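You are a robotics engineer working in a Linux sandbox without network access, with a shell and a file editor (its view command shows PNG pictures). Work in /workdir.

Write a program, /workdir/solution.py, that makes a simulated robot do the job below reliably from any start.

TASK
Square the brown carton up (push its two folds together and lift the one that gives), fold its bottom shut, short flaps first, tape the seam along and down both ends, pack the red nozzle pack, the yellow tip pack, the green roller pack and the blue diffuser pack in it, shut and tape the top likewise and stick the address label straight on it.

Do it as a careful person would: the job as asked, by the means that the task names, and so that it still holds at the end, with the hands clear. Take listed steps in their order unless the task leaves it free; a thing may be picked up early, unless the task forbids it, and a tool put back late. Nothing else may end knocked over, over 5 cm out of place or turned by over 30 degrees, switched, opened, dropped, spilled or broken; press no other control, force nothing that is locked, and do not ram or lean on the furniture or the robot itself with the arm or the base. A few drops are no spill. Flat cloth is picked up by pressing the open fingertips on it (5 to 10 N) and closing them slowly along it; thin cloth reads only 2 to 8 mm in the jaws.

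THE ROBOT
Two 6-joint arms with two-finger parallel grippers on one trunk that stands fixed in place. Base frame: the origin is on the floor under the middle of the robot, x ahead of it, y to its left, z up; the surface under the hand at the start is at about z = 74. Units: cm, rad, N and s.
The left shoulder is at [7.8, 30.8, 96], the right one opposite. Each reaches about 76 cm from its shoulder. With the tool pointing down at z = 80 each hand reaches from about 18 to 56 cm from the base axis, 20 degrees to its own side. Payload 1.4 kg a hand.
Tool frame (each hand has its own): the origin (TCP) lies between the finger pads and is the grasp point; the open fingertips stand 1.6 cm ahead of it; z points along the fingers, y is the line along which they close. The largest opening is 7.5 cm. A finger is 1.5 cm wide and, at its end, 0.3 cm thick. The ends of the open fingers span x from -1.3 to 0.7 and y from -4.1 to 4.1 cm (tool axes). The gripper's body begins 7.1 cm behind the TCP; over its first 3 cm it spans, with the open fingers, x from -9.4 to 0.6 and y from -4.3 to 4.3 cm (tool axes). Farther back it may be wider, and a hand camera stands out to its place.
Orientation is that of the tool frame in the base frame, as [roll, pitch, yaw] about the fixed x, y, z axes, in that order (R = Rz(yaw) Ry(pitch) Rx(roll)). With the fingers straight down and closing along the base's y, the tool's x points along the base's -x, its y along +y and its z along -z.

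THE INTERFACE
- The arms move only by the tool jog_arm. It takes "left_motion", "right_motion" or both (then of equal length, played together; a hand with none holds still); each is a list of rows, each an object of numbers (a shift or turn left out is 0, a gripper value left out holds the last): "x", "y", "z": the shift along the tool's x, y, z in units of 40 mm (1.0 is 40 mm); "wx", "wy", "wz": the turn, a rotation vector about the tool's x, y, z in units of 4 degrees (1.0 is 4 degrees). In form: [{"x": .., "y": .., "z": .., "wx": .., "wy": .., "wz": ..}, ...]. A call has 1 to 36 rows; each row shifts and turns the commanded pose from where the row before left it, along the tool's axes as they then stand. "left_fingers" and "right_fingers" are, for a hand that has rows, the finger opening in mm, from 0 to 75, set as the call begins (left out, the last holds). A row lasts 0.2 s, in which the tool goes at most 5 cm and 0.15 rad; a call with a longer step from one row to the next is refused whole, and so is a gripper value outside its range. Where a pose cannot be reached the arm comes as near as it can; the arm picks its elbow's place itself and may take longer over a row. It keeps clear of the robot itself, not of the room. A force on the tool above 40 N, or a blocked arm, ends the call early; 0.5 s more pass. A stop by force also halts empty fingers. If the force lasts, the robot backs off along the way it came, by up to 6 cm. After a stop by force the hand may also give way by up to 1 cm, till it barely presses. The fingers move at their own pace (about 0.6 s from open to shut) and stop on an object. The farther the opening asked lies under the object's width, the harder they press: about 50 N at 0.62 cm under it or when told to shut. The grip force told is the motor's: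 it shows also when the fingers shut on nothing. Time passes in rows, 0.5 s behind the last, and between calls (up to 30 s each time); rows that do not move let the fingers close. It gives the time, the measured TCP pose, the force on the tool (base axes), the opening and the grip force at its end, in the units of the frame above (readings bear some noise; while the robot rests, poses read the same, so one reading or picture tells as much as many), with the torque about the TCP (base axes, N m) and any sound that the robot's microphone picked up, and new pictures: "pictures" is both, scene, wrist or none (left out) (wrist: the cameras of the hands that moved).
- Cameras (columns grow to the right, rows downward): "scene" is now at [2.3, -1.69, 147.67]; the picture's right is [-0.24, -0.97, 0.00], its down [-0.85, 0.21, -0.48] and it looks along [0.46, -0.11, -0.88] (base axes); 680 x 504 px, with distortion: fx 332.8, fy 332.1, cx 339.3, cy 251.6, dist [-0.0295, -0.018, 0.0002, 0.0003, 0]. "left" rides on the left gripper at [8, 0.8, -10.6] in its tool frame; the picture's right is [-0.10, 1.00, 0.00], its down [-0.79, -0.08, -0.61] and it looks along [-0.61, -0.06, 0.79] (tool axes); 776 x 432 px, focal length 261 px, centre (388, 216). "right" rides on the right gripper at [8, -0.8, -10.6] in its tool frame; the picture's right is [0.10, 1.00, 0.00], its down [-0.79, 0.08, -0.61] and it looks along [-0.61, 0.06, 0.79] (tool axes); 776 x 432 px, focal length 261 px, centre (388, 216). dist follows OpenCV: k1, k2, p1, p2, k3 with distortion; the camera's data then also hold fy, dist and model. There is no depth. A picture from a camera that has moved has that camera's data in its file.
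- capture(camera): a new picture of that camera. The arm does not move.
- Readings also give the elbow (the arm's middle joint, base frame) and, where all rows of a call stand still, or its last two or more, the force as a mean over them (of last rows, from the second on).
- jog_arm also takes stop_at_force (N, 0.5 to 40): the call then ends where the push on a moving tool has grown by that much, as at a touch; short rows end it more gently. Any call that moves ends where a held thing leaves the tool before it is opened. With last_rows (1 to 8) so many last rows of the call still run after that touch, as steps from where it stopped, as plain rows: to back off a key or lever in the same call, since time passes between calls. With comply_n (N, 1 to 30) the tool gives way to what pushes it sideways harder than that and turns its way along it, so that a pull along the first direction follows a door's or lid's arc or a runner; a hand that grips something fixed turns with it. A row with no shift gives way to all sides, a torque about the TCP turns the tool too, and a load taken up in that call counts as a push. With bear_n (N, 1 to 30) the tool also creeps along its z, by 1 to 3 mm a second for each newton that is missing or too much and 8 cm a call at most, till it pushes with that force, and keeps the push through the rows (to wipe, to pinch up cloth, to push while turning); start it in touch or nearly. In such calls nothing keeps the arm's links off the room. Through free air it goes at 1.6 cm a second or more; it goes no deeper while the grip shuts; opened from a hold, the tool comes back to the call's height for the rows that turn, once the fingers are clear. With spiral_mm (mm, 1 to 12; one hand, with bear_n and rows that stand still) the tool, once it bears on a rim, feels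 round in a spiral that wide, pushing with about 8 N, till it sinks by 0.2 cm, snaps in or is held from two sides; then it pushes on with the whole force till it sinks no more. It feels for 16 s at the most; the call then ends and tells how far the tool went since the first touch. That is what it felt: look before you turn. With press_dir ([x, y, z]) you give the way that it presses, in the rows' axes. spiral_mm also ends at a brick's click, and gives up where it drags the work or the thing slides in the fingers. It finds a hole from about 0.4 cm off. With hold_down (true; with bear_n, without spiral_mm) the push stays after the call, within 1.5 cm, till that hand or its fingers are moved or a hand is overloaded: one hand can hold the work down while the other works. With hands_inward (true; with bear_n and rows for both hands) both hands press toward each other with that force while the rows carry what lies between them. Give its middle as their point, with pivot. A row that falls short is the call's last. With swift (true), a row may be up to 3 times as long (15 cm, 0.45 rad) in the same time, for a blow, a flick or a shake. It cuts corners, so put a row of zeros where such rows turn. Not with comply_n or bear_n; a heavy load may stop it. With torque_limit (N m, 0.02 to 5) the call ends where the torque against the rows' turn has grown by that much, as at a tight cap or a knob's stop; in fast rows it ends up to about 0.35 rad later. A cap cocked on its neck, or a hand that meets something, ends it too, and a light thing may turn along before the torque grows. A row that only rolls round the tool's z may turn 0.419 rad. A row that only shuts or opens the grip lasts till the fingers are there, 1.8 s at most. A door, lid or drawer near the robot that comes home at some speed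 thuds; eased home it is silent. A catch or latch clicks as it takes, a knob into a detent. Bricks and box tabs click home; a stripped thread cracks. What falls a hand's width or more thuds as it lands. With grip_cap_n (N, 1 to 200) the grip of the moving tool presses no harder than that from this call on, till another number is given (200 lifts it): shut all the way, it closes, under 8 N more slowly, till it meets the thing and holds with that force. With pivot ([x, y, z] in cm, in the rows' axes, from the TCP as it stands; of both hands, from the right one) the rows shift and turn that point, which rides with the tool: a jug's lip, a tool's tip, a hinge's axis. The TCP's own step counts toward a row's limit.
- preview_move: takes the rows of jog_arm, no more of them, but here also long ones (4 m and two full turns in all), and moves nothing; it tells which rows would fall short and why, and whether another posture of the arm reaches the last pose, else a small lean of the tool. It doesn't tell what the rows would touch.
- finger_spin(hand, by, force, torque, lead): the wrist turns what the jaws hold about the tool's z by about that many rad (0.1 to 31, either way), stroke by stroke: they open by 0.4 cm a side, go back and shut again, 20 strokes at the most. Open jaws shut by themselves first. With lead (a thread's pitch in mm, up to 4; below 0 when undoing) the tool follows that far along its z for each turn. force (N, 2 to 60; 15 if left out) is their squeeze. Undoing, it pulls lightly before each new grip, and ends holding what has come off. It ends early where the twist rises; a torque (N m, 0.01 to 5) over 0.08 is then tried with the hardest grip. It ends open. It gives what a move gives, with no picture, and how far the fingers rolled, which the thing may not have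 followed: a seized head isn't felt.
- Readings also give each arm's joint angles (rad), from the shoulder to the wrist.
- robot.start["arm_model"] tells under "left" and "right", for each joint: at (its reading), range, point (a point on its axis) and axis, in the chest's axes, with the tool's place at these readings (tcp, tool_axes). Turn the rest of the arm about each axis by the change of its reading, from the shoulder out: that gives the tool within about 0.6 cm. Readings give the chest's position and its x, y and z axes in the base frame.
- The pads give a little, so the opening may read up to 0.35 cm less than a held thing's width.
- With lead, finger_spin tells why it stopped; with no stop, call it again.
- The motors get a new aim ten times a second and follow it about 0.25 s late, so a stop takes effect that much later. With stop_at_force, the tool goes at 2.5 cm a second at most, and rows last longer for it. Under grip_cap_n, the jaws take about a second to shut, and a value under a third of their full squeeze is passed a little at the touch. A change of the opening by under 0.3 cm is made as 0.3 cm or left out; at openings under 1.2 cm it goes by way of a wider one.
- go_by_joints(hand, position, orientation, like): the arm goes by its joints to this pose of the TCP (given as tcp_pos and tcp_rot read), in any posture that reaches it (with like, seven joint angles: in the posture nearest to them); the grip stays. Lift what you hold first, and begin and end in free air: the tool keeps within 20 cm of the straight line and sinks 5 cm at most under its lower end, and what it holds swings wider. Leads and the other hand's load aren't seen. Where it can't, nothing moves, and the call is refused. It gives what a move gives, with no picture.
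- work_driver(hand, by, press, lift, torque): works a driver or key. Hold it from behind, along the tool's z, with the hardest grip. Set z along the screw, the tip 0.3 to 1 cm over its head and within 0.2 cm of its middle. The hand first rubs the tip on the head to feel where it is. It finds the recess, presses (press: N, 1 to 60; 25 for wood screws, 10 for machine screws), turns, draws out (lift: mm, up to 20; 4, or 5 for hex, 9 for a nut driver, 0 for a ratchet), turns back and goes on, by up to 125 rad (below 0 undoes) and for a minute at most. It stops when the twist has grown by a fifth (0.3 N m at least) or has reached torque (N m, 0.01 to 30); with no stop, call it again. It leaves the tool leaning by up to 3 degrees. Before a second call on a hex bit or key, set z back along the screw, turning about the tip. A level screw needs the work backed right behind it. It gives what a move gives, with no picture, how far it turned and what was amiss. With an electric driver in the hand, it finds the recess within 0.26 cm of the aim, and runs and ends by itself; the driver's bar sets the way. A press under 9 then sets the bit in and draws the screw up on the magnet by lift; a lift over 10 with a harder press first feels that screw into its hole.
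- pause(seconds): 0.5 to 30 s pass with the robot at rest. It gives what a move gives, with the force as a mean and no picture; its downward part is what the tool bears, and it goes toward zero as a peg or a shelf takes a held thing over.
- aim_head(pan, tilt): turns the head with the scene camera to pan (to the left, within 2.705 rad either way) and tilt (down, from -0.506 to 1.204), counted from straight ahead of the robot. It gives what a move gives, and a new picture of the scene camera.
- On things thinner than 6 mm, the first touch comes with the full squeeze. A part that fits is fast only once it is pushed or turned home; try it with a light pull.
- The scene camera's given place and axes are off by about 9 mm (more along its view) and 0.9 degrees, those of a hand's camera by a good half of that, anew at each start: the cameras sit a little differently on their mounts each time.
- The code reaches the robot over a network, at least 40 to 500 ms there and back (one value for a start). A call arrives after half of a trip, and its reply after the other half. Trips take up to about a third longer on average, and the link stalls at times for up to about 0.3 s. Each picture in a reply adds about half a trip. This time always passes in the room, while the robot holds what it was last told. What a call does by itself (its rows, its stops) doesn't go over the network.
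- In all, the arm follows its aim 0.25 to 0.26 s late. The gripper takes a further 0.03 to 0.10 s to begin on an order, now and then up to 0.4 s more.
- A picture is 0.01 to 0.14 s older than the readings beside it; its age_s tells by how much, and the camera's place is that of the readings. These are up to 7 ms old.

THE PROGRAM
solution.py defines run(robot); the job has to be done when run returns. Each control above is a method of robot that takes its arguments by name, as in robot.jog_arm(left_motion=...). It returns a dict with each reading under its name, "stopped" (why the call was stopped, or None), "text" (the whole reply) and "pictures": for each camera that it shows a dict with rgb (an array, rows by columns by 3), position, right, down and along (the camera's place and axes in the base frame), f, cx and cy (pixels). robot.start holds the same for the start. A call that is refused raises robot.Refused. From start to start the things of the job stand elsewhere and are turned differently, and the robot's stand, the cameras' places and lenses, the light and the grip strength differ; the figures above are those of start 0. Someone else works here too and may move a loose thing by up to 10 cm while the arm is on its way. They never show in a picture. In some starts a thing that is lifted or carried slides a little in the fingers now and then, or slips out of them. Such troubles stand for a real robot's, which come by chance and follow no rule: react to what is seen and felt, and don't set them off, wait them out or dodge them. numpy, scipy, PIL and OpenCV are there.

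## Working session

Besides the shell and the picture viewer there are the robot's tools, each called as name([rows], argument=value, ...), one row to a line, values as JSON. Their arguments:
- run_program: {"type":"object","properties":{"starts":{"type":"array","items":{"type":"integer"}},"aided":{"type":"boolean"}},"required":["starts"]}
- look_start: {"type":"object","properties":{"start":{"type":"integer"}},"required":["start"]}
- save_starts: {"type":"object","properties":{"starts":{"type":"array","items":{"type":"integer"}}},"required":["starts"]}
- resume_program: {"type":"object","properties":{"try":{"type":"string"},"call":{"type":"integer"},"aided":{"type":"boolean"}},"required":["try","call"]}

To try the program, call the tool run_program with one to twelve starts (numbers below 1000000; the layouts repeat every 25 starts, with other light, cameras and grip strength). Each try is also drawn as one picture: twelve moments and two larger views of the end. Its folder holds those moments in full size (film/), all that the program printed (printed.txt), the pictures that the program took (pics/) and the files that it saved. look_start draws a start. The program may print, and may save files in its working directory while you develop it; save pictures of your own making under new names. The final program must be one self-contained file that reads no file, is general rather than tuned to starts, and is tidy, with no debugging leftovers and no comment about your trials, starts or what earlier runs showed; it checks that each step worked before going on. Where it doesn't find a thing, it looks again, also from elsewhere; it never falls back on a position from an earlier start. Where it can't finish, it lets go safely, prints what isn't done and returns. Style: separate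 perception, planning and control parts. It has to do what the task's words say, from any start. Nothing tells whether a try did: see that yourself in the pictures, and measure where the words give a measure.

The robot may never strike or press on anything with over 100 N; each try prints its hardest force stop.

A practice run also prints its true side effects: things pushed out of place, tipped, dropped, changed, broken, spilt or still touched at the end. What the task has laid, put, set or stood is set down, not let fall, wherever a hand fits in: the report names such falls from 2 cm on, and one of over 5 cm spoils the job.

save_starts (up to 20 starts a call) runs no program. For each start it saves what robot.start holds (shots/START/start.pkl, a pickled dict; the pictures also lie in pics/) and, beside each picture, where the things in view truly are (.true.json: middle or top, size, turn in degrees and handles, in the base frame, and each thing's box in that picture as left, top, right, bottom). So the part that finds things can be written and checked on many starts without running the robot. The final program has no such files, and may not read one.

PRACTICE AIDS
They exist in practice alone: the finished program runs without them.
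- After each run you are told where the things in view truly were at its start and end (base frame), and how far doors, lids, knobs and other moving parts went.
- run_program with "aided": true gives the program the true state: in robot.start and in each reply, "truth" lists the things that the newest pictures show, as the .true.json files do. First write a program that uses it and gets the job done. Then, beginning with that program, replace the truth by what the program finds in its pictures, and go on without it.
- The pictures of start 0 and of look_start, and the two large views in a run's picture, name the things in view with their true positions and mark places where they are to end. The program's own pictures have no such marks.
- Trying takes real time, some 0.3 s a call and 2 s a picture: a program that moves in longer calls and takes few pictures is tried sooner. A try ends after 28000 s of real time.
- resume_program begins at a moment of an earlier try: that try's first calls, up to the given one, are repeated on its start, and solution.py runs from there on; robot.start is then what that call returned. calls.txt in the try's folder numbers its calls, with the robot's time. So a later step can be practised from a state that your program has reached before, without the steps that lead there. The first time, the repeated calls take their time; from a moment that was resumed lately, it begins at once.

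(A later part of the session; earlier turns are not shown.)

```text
truly, at the start (base frame, cm): brown carton middle [51.0, -14.9, 74.2], turned -57.0 degrees; red nozzle pack middle [40.6, 9.5, 75.5], turned -18.0 degrees; brown carton inside top [47.2, -17.3, 81.8], turned -57.0 degrees; yellow tip pack middle [44.2, 27.4, 75.4], turned 108.0 degrees; green roller pack middle [53.9, 24.8, 75.6], turned 6.0 degrees; blue diffuser pack middle [53.6, 9.7, 75.5], turned 81.0 degrees; address label middle [74.3, 3.9, 81.5], turned -77.0 degrees; brown carton left bottom flap middle [42.0, -16.5, 74.8], turned to 0.0 degrees (shut 90.0, open 0.0); brown carton front bottom flap middle [43.5, -19.7, 74.2], turned to 0.0 degrees (shut 90.0, open 0.0); brown carton left wall middle [49.1, -12.0, 74.8], turned to 2.0 degrees (shut 90.0, open 0.0); brown carton left top flap middle [56.3, -7.4, 74.8], turned to 0.0 degrees (shut 90.0, open 0.0); brown carton front top flap middle [58.5, -10.1, 74.2], turned to 0.0 degrees (shut 90.0, open 0.0); brown carton back bottom flap middle [51.6, -32.3, 75.1], turned to 0.0 degrees (shut 90.0, open 0.0); brown carton back wall middle [59.1, -27.6, 75.1], turned to 178.0 degrees (shut 90.0, open 0.0); brown carton back top flap middle [66.6, -22.8, 75.1], turned to 0.0 degrees (shut 90.0, open 0.0)
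truly, at the end (base frame, cm): brown carton middle [44.2, 5.0, 74.2], turned -86.0 degrees; red nozzle pack middle [61.4, 32.7, 75.5], turned -50.0 degrees; brown carton inside top [39.7, 4.8, 81.8], turned -86.0 degrees; yellow tip pack middle [44.3, 29.0, 75.4], turned 108.0 degrees; green roller pack middle [53.9, 24.8, 75.6], turned 6.0 degrees; blue diffuser pack middle [63.1, 20.6, 75.5], turned 132.0 degrees; address label middle [74.3, 3.9, 81.5], turned -77.0 degrees; brown carton left bottom flap middle [35.1, 14.7, 81.8], turned to -0.0 degrees (shut 90.0, open 0.0)
truly, parts that move: brown carton left bottom flap turns from 90 (shut) to 0 (open) degrees: 0 at the start, 0 to 0 on the way, -0 at the end; brown carton front bottom flap turns from 90 (shut) to 0 (open) degrees: 0 at the start, 0 to 0.6 on the way, 0.5 at the end; brown carton left wall turns from 90 (shut) to 0 (open) degrees: 2 at the start, 2 to 135 on the way, 81.8 at the end; brown carton left top flap turns from 90 (shut) to 0 (open) degrees: 0 at the start, 0 to 0 on the way, -0 at the end; brown carton front top flap turns from 90 (shut) to 0 (open) degrees: 0 at the start, 0 to 0.7 on the way, 0.7 at the end; brown carton back bottom flap turns from 90 (shut) to 0 (open) degrees: 0 at the start, 0 to 0.1 on the way, 0.1 at the end; brown carton back wall turns from 90 (shut) to 0 (open) degrees: 178 at the start, 45 to 178 on the way, 98.2 at the end; brown carton back top flap turns from 90 (shut) to 0 (open) degrees: 0 at the start, 0 to 0 on the way, 0 at the end
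FAILED standing it bottom up: the box has not rolled | 274 s, 111 calls, 42 pics | ['the box has not rolled @ roll_box < stand_bottom_up', 'the box has not rolled @ roll_box < stand_bottom_up', 'the box has not rolled @ roll_box < stand_bottom_up', 'the box has not rolled @ roll_box < stand_bottom_up']

start 16: the program ran to its end; ended at 244 s after 103 calls; force stops 0; side effects: none; picture: runs/083_start16/film.png
truly, at the start (base frame, cm): brown carton middle [48.9, -17.7, 74.2], turned -69.0 degrees; red nozzle pack middle [50.1, 3.7, 75.5], turned 108.0 degrees; brown carton inside top [44.7, -19.3, 81.8], turned -69.0 degrees; yellow tip pack middle [44.4, 15.4, 75.4], turned -96.0 degrees; green roller pack middle [68.2, 2.2, 75.6], turned -80.0 degrees; blue diffuser pack middle [55.7, 16.4, 75.5], turned 139.0 degrees; address label middle [67.0, 20.6, 81.5], turned -104.0 degrees; brown carton left bottom flap middle [39.7, -17.4, 74.8], turned to 0.0 degrees (shut 90.0, open 0.0); brown carton front bottom flap middle [40.6, -20.9, 74.2], turned to 0.0 degrees (shut 90.0, open 0.0); brown carton left wall middle [47.6, -14.4, 74.8], turned to 2.0 degrees (shut 90.0, open 0.0); brown carton left top flap middle [55.6, -11.4, 74.8], turned to 0.0 degrees (shut 90.0, open 0.0); brown carton back bottom flap middle [45.8, -34.9, 75.1], turned to 0.0 degrees (shut 90.0, open 0.0); brown carton front top flap middle [57.2, -14.6, 74.2], turned to 0.0 degrees (shut 90.0, open 0.0); label feeder middle [69.5, 20.0, 77.7], turned -104.0 degrees; brown carton back wall middle [54.2, -31.8, 75.1], turned to 178.0 degrees (shut 90.0, open 0.0); brown carton back top flap middle [62.5, -28.6, 75.1], turned to 0.0 degrees (shut 90.0, open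 0.0)
truly, at the end (base frame, cm): brown carton middle [36.6, -3.0, 86.6], turned -56.0 degrees; red nozzle pack middle [43.5, 38.4, 75.5], turned 90.0 degrees; brown carton inside top [42.9, 1.3, 91.1], turned -56.0 degrees; yellow tip pack middle [44.9, 18.1, 75.4], turned -98.0 degrees; green roller pack middle [63.1, 37.8, 75.6], turned -135.0 degrees; blue diffuser pack middle [53.6, 33.7, 75.5], turned 90.0 degrees; address label middle [67.0, 20.6, 81.5], turned -104.0 degrees; red tape gun middle [56.7, -55.7, 76.9], turned 6.0 degrees
truly, parts that move: brown carton left bottom flap turns from 90 (shut) to 0 (open) degrees: 0 at the start, 0 to 10.9 on the way, 1.5 at the end; brown carton front bottom flap turns from 90 (shut) to 0 (open) degrees: 0 at the start, -2.8 to 0.1 on the way, -1.4 at the end; brown carton left wall turns from 90 (shut) to 0 (open) degrees: 2 at the start, 2 to 135 on the way, 58 at the end; brown carton left top flap turns from 90 (shut) to 0 (open) degrees: 0 at the start, 0 to 0.1 on the way, 0.1 at the end; brown carton back bottom flap turns from 90 (shut) to 0 (open) degrees: 0 at the start, -6.7 to 0 on the way, -1.2 at the end; brown carton front top flap turns from 90 (shut) to 0 (open) degrees: 0 at the start, 0 to 0.3 on the way, 0.3 at the end; brown carton back wall turns from 90 (shut) to 0 (open) degrees: 178 at the start, 45 to 178 on the way, 122 at the end; brown carton back top flap turns from 90 (shut) to 0 (open) degrees: 0 at the start, -1.6 to 0.6 on the way, -0.6 at the end
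FAILED folding its bottom shut: the carton is not seen as it should be | 244 s, 103 calls, 31 pics | ['the left flap is not folded @ fold_flap < attempt', 'the carton is not seen as it should be @ see_carton < attempt']

start 17: the program ran to its end; ended at 179 s after 82 calls; force stops 0; side effects: none; picture: runs/083_start17/film.png
truly, at the start (base frame, cm): brown carton middle [51.5, -17.5, 74.2], turned -90.0 degrees; red nozzle pack middle [42.6, 23.9, 75.5], turned 118.0 degrees; brown carton inside top [47.0, -17.5, 81.8], turned -90.0 degrees; yellow tip pack middle [62.0, 0.1, 75.4], turned 83.0 degrees; green roller pack middle [53.8, 16.9, 75.6], turned -129.0 degrees; blue diffuser pack middle [68.7, -9.2, 75.5], turned 124.0 degrees; address label middle [69.0, 8.0, 81.5], turned -90.0 degrees; brown carton left bottom flap middle [43.0, -14.0, 74.8], turned to 0.0 degrees (shut 90.0, open 0.0); brown carton front bottom flap middle [42.6, -17.5, 74.2], turned to 0.0 degrees (shut 90.0, open 0.0); brown carton left wall middle [51.5, -14.0, 74.8], turned to 2.0 degrees (shut 90.0, open 0.0); brown carton back bottom flap middle [42.6, -32.5, 75.1], turned to 0.0 degrees (shut 90.0, open 0.0); brown carton back wall middle [51.5, -32.5, 75.1], turned to 178.0 degrees (shut 90.0, open 0.0); brown carton left top flap middle [60.0, -14.0, 74.8], turned to 0.0 degrees (shut 90.0, open 0.0); brown carton front top flap middle [60.4, -17.5, 74.2], turned to 0.0 degrees (shut 90.0, open 0.0); brown carton back top flap middle [60.4, -32.5, 75.1], turned to 0.0 degrees (shut 90.0, open 0.0)
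truly, at the end (base frame, cm): brown carton middle [51.5, -17.5, 74.2], turned -90.0 degrees; red nozzle pack middle [42.6, 23.9, 75.5], turned 118.0 degrees; brown carton inside top [47.0, -17.5, 81.8], turned -90.0 degrees; yellow tip pack middle [40.6, 34.8, 75.4], turned 178.0 degrees; green roller pack middle [53.8, 16.9, 75.6], turned -129.0 degrees; blue diffuser pack middle [67.4, -4.6, 75.5], turned 127.0 degrees; address label middle [69.0, 8.0, 81.5], turned -90.0 degrees; brown carton right bottom flap middle [43.0, -36.0, 74.4], turned to -0.0 degrees (shut 90.0, open 0.0); brown carton back bottom flap middle [42.6, -32.5, 75.1], turned to 0.0 degrees (shut 90.0, open 0.0); brown carton back wall middle [51.5, -32.5, 75.1], turned to 178.0 degrees (shut 90.0, open 0.0); red tape gun middle [53.9, -58.6, 76.9], turned 10.0 degrees; brown carton front bottom flap middle [42.6, -17.5, 74.2], turned to 0.0 degrees (shut 90.0, open 0.0)
truly, parts that move: brown carton left bottom flap turns from 90 (shut) to 0 (open) degrees: 0 at the start, 0 to 0 on the way, 0 at the end; brown carton front bottom flap turns from 90 (shut) to 0 (open) degrees: 0 at the start, 0 to 0 on the way, 0 at the end; brown carton left wall turns from 90 (shut) to 0 (open) degrees: 2 at the start, 2 to 2 on the way, 2 at the end; brown carton back bottom flap turns from 90 (shut) to 0 (open) degrees: 0 at the start, 0 to 0 on the way, 0 at the end; brown carton back wall turns from 90 (shut) to 0 (open) degrees: 178 at the start, 178 to 178 on the way, 178 at the end; brown carton left top flap turns from 90 (shut) to 0 (open) degrees: 0 at the start, 0 to 0 on the way, 0 at the end; brown carton front top flap turns from 90 (shut) to 0 (open) degrees: 0 at the start, 0 to 0 on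 the way, 0 at the end; brown carton back top flap turns from 90 (shut) to 0 (open) degrees: 0 at the start, 0 to 0 on the way, 0 at the end
FAILED squaring the carton up: the blue pack has moved | 179 s, 82 calls, 39 pics | ['the blue pack has moved @ see_pack_below < pull_pack', 'the blue pack has moved @ see_pack_below < pull_pack', 'the blue pack has moved @ see_pack_below < pull_pack', 'the blue pack has moved @ see_pack_below < pull_pack', 'the blue pack has moved @ see_pack_below < pull_pack', 'the blue pack has moved @ see_pack_below < pull_pack']

start 21: the program ran to its end; ended at 303 s after 144 calls; force stops 0; side effects: none; picture: runs/083_start21/film.png
truly, at the start (base frame, cm): brown carton middle [46.5, -22.5, 74.2], turned -90.0 degrees; red nozzle pack middle [39.3, -2.3, 75.5], turned 34.0 degrees; brown carton inside top [42.0, -22.5, 81.8], turned -90.0 degrees; yellow tip pack middle [62.8, -7.9, 75.4], turned -168.0 degrees; green roller pack middle [42.2, 18.9, 75.6], turned -144.0 degrees; blue diffuser pack middle [52.8, 14.6, 75.5], turned 102.0 degrees; address label middle [64.0, 3.0, 81.5], turned -90.0 degrees; brown carton front bottom flap middle [37.6, -22.5, 74.2], turned to 0.0 degrees (shut 90.0, open 0.0); brown carton left bottom flap middle [38.0, -19.0, 74.8], turned to 0.0 degrees (shut 90.0, open 0.0); brown carton back bottom flap middle [37.6, -37.5, 75.1], turned to 0.0 degrees (shut 90.0, open 0.0); brown carton left wall middle [46.5, -19.0, 74.8], turned to 2.0 degrees (shut 90.0, open 0.0); brown carton back wall middle [46.5, -37.5, 75.1], turned to 178.0 degrees (shut 90.0, open 0.0); brown carton left top flap middle [55.0, -19.0, 74.8], turned to 0.0 degrees (shut 90.0, open 0.0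); brown carton front top flap middle [55.4, -22.5, 74.2], turned to 0.0 degrees (shut 90.0, open 0.0); brown carton back top flap middle [55.4, -37.5, 75.1], turned to 0.0 degrees (shut 90.0, open 0.0)
truly, at the end (base frame, cm): brown carton middle [34.3, -5.5, 86.6], turned -67.0 degrees; red nozzle pack middle [33.8, 27.9, 75.5], turned -90.0 degrees; brown carton inside top [41.4, -2.6, 91.1], turned -67.0 degrees; yellow tip pack middle [56.3, 28.2, 75.4], turned 88.0 degrees; green roller pack middle [42.2, 18.9, 75.6], turned -144.0 degrees; blue diffuser pack middle [46.7, 29.8, 75.5], turned -179.0 degrees; address label middle [64.0, 3.0, 81.5], turned -90.0 degrees; red tape gun middle [48.9, -63.6, 76.9], turned 10.0 degrees; brown carton right bottom flap middle [46.2, -15.4, 95.1], turned to 1.5 degrees (shut 90.0, open 0.0); brown carton right wall middle [46.2, -15.5, 86.6], turned to 69.4 degrees (shut 90.0, open 0.0)
truly, parts that move: brown carton front bottom flap turns from 90 (shut) to 0 (open) degrees: 0 at the start, -11.1 to 0.1 on the way, -2.5 at the end; brown carton left bottom flap turns from 90 (shut) to 0 (open) degrees: 0 at the start, 0 to 28.7 on the way, 13.6 at the end; brown carton back bottom flap turns from 90 (shut) to 0 (open) degrees: 0 at the start, -8.1 to 0 on the way, -1.4 at the end; brown carton left wall turns from 90 (shut) to 0 (open) degrees: 2 at the start, 2 to 133.2 on the way, 69.4 at the end; brown carton back wall turns from 90 (shut) to 0 (open) degrees: 178 at the start, 46.8 to 178 on the way, 110.6 at the end; brown carton left top flap turns from 90 (shut) to 0 (open) degrees: 0 at the start, 0 to 0 on the way, -0 at the end; brown carton front top flap turns from 90 (shut) to 0 (open) degrees: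 0 at the start, 0 to 0.1 on the way, 0.1 at the end; brown carton back top flap turns from 90 (shut) to 0 (open) degrees: 0 at the start, -0.1 to 1.5 on the way, 1.5 at the end
FAILED folding its bottom shut: the carton is not seen as it should be | 303 s, 144 calls, 46 pics | ['the left flap is not folded @ fold_flap < attempt', 'the left flap is not folded @ fold_flap < attempt', 'the carton is not seen as it should be @ see_carton < attempt']

start 23: the program ran to its end; ended at 150 s after 96 calls; force stops 0; side effects: none; picture: runs/083_start23/film.png
truly, at the start (base frame, cm): brown carton middle [46.5, -27.5, 74.2], turned -90.0 degrees; red nozzle pack middle [34.6, 5.9, 75.5], turned -123.0 degrees; brown carton inside top [42.0, -27.5, 81.8], turned -90.0 degrees; yellow tip pack middle [49.8, 11.3, 75.4], turned 69.0 degrees; green roller pack middle [42.7, -11.3, 75.6], turned 49.0 degrees; blue diffuser pack middle [62.5, -16.9, 75.5], turned -83.0 degrees; address label middle [64.0, -2.0, 81.5], turned -90.0 degrees; brown carton left bottom flap middle [38.0, -24.0, 74.8], turned to 0.0 degrees (shut 90.0, open 0.0); brown carton front bottom flap middle [37.6, -27.5, 74.2], turned to 0.0 degrees (shut 90.0, open 0.0); brown carton left wall middle [46.5, -24.0, 74.8], turned to 2.0 degrees (shut 90.0, open 0.0); brown carton back bottom flap middle [37.6, -42.5, 75.1], turned to 0.0 degrees (shut 90.0, open 0.0); brown carton back wall middle [46.5, -42.5, 75.1], turned to 178.0 degrees (shut 90.0, open 0.0); brown carton left top flap middle [55.0, -24.0, 74.8], turned to 0.0 degrees (shut 90.0, open 0.0); brown carton front top flap middle [55.4, -27.5, 74.2], turned to 0.0 degrees (shut 90.0, open 0.0); brown carton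 back top flap middle [55.4, -42.5, 75.1], turned to 0.0 degrees (shut 90.0, open 0.0)
truly, at the end (base frame, cm): brown carton middle [42.9, -31.5, 74.2], turned -74.0 degrees; red nozzle pack middle [56.3, 22.7, 75.5], turned 87.0 degrees; brown carton inside top [38.6, -32.7, 81.8], turned -74.0 degrees; yellow tip pack middle [49.8, 11.3, 75.4], turned 69.0 degrees; green roller pack middle [33.8, 23.0, 75.6], turned -3.0 degrees; blue diffuser pack middle [59.7, -16.9, 75.8], turned -81.0 degrees; address label middle [64.0, -2.0, 81.5], turned -90.0 degrees; brown carton back bottom flap middle [38.4, -48.3, 75.1], turned to 0.0 degrees (shut 90.0, open 0.0); brown carton front bottom flap middle [34.4, -33.9, 74.2], turned to 0.0 degrees (shut 90.0, open 0.0); brown carton left bottom flap middle [33.8, -30.4, 74.8], turned to 0.0 degrees (shut 90.0, open 0.0); brown carton back wall middle [47.0, -45.9, 75.1], turned to 178.0 degrees (shut 90.0, open 0.0); brown carton left wall middle [42.0, -28.1, 74.8], turned to 2.0 degrees (shut 90.0, open 0.0); red tape gun middle [48.9, -68.6, 76.9], turned 10.0 degrees; brown carton back top flap middle [55.5, -43.5, 75.1], turned to 0.0 degrees (shut 90.0, open 0.0); brown carton front top flap middle [51.5, -29.1, 74.2], turned to -0.0 degrees (shut 90.0, open 0.0); brown carton left top flap middle [50.1, -25.8, 74.8], turned to 0.4 degrees (shut 90.0, open 0.0)
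truly, parts that move: brown carton left bottom flap turns from 90 (shut) to 0 (open) degrees: 0 at the start, 0 to 0 on the way, 0 at the end; brown carton front bottom flap turns from 90 (shut) to 0 (open) degrees: 0 at the start, 0 to 0 on the way, 0 at the end; brown carton left wall turns from 90 (shut) to 0 (open) degrees: 2 at the start, 2 to 2 on the way, 2 at the end; brown carton back bottom flap turns from 90 (shut) to 0 (open) degrees: 0 at the start, 0 to 0 on the way, 0 at the end; brown carton back wall turns from 90 (shut) to 0 (open) degrees: 178 at the start, 178 to 178 on the way, 178 at the end; brown carton left top flap turns from 90 (shut) to 0 (open) degrees: 0 at the start, 0 to 0.4 on the way, 0.4 at the end; brown carton front top flap turns from 90 (shut) to 0 (open) degrees: 0 at the start, 0 to 0 on the way, -0 at the end; brown carton back top flap turns from 90 (shut) to 0 (open) degrees: 0 at the start, 0 to 0 on the way, 0 at the end
FAILED squaring the carton up: the blue pack has moved | 150 s, 96 calls, 48 pics | ['the blue pack has moved @ see_pack_below < pull_pack', 'the blue pack has moved @ see_pack_below < pull_pack', 'the blue pack has moved @ see_pack_below < pull_pack', 'the blue pack has moved @ see_pack_below < pull_pack', 'the blue pack has moved @ see_pack_below < pull_pack', 'the blue pack has moved @ see_pack_below < pull_pack']

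start 24: the program ran to its end; ended at 214 s after 87 calls; force stops 0; side effects: none; picture: runs/083_start24/film.png
truly, at the start (base frame, cm): brown carton middle [41.0, -13.4, 74.2], turned -65.0 degrees; red nozzle pack middle [44.0, 14.6, 75.5], turned 78.0 degrees; brown carton inside top [37.0, -15.4, 81.8], turned -65.0 degrees; yellow tip pack middle [34.0, 21.4, 75.4], turned 52.0 degrees; green roller pack middle [42.7, 4.8, 75.6], turned 172.0 degrees; blue diffuser pack middle [46.0, 23.8, 75.5], turned -18.0 degrees; address label middle [65.7, 9.4, 81.5], turned -51.0 degrees; brown carton left bottom flap middle [31.8, -13.9, 74.8], turned to 0.0 degrees (shut 90.0, open 0.0); brown carton left wall middle [39.5, -10.3, 74.8], turned to 2.0 degrees (shut 90.0, open 0.0); brown carton front bottom flap middle [33.0, -17.3, 74.2], turned to 0.0 degrees (shut 90.0, open 0.0); brown carton left top flap middle [47.1, -6.6, 74.8], turned to 0.0 degrees (shut 90.0, open 0.0); brown carton front top flap middle [49.0, -9.6, 74.2], turned to 0.0 degrees (shut 90.0, open 0.0); brown carton back bottom flap middle [39.4, -30.8, 75.1], turned to 0.0 degrees (shut 90.0, open 0.0); brown carton back wall middle [47.4, -27.0, 75.1], turned to 178.0 degrees (shut 90.0, open 0.0); brown carton back top flap middle [55.4, -23.2, 75.1], turned to 0.0 degrees (shut 90.0, open 0.0); label feeder middle [67.7, 11.0, 77.7], turned -51.0 degrees
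truly, at the end (base frame, cm): brown carton middle [38.1, -4.4, 84.0], turned 5.0 degrees; red nozzle pack middle [41.3, 38.2, 75.5], turned -44.0 degrees; yellow tip pack middle [34.0, 21.4, 75.4], turned 52.0 degrees; green roller pack middle [51.1, 32.1, 75.6], turned 179.0 degrees; blue diffuser pack middle [46.0, 23.8, 75.5], turned -18.0 degrees; address label middle [65.7, 9.4, 81.5], turned -51.0 degrees; brown carton left bottom flap middle [41.4, -12.6, 94.1], turned to -1.3 degrees (shut 90.0, open 0.0); brown carton front bottom flap middle [38.9, -13.2, 84.1], turned to 1.3 degrees (shut 90.0, open 0.0)
truly, parts that move: brown carton left bottom flap turns from 90 (shut) to 0 (open) degrees: 0 at the start, -1.3 to 0 on the way, -1.3 at the end; brown carton left wall turns from 90 (shut) to 0 (open) degrees: 2 at the start, 2 to 133.4 on the way, 62.4 at the end; brown carton front bottom flap turns from 90 (shut) to 0 (open) degrees: 0 at the start, 0 to 1.6 on the way, 1.3 at the end; brown carton left top flap turns from 90 (shut) to 0 (open) degrees: 0 at the start, 0 to 0 on the way, 0 at the end; brown carton front top flap turns from 90 (shut) to 0 (open) degrees: 0 at the start, 0 to 1.4 on the way, 1.2 at the end; brown carton back bottom flap turns from 90 (shut) to 0 (open) degrees: 0 at the start, 0 to 1.4 on the way, 0.5 at the end; brown carton back wall turns from 90 (shut) to 0 (open) degrees: 178 at the start, 46.6 to 178 on the way, 117.6 at the end; brown carton back top flap turns from 90 (shut) to 0 (open) degrees: 0 at the start, -0.6 to 2.9 on the way, 1.5 at the end
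CRASH Traceback (most recent call last):
  File "solution.py", line 2285, in run
    try: step()
         ~~~~^^
  File "solution.py", line 2145, in <lambda>
    ("standing it bottom up", lambda: attempt(self.stand_bottom_up)),
                                      ~~~~~~~^^^^^^^^^^^^^^^^^^^^^^
  File "solution.py", line 2277, in _attempt
    keep("c%d" % proxy.n, -1); note("--- attempt", step.__name__, "at call", proxy.n); return attempt(step, *a, **k)
                                                                                              ~~~~~~~^^^^^^^^^^^^^^^
  File "solution.py", line 1620, in attempt
    return step(*arguments)
  File "solution.py", line 1861, in stand_bottom_up
    self.square_up()
    ~~~~~~~~~~~~~~^^
  File "solution.py", line 1749, in square_up
    self.bend_again()
    ~~~~~~~~~~~~~~~^^
  File "solution.py", line 1787, in bend_again
    arms, carton, (lean,) = self.arms, self.bench.carton, self.bench.form.more
                  ^^^^^^^
ValueError: not enough values to unpack (expected 1, got 0)
 | 212 s, 87 calls, 35 pics | ['the box has not rolled @ roll_box < stand_bottom_up', 'the carton is not seen as it should be @ see_carton < roll_box']
```

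```bash
cd /workdir; ls; wc -l src/*.py; ls runs | tail -20
```

```text
aims.py
dev
dry.py
ed.py
mk.sh
mkdev.py
pics
runs
sc.py
shots
solution.py
src
src_bak1
src_bak2
src_old
stack.py
stack2.py
start0
tools_mont.py
tr.sh
v
   300 src/a_geometry.py
   444 src/b_perception.py
   127 src/c_planning.py
   467 src/c_poses.py
   169 src/d_control.py
   661 src/e_job.py
  2168 total
075_start5
076_start1
077_start5
078_start5
079_start5
080_start3
081_start3
082_start3
083_start0
083_start1
083_start12
083_start16
083_start17
083_start2
083_start21
083_start23
083_start24
083_start5
083_start6
083_start9
```

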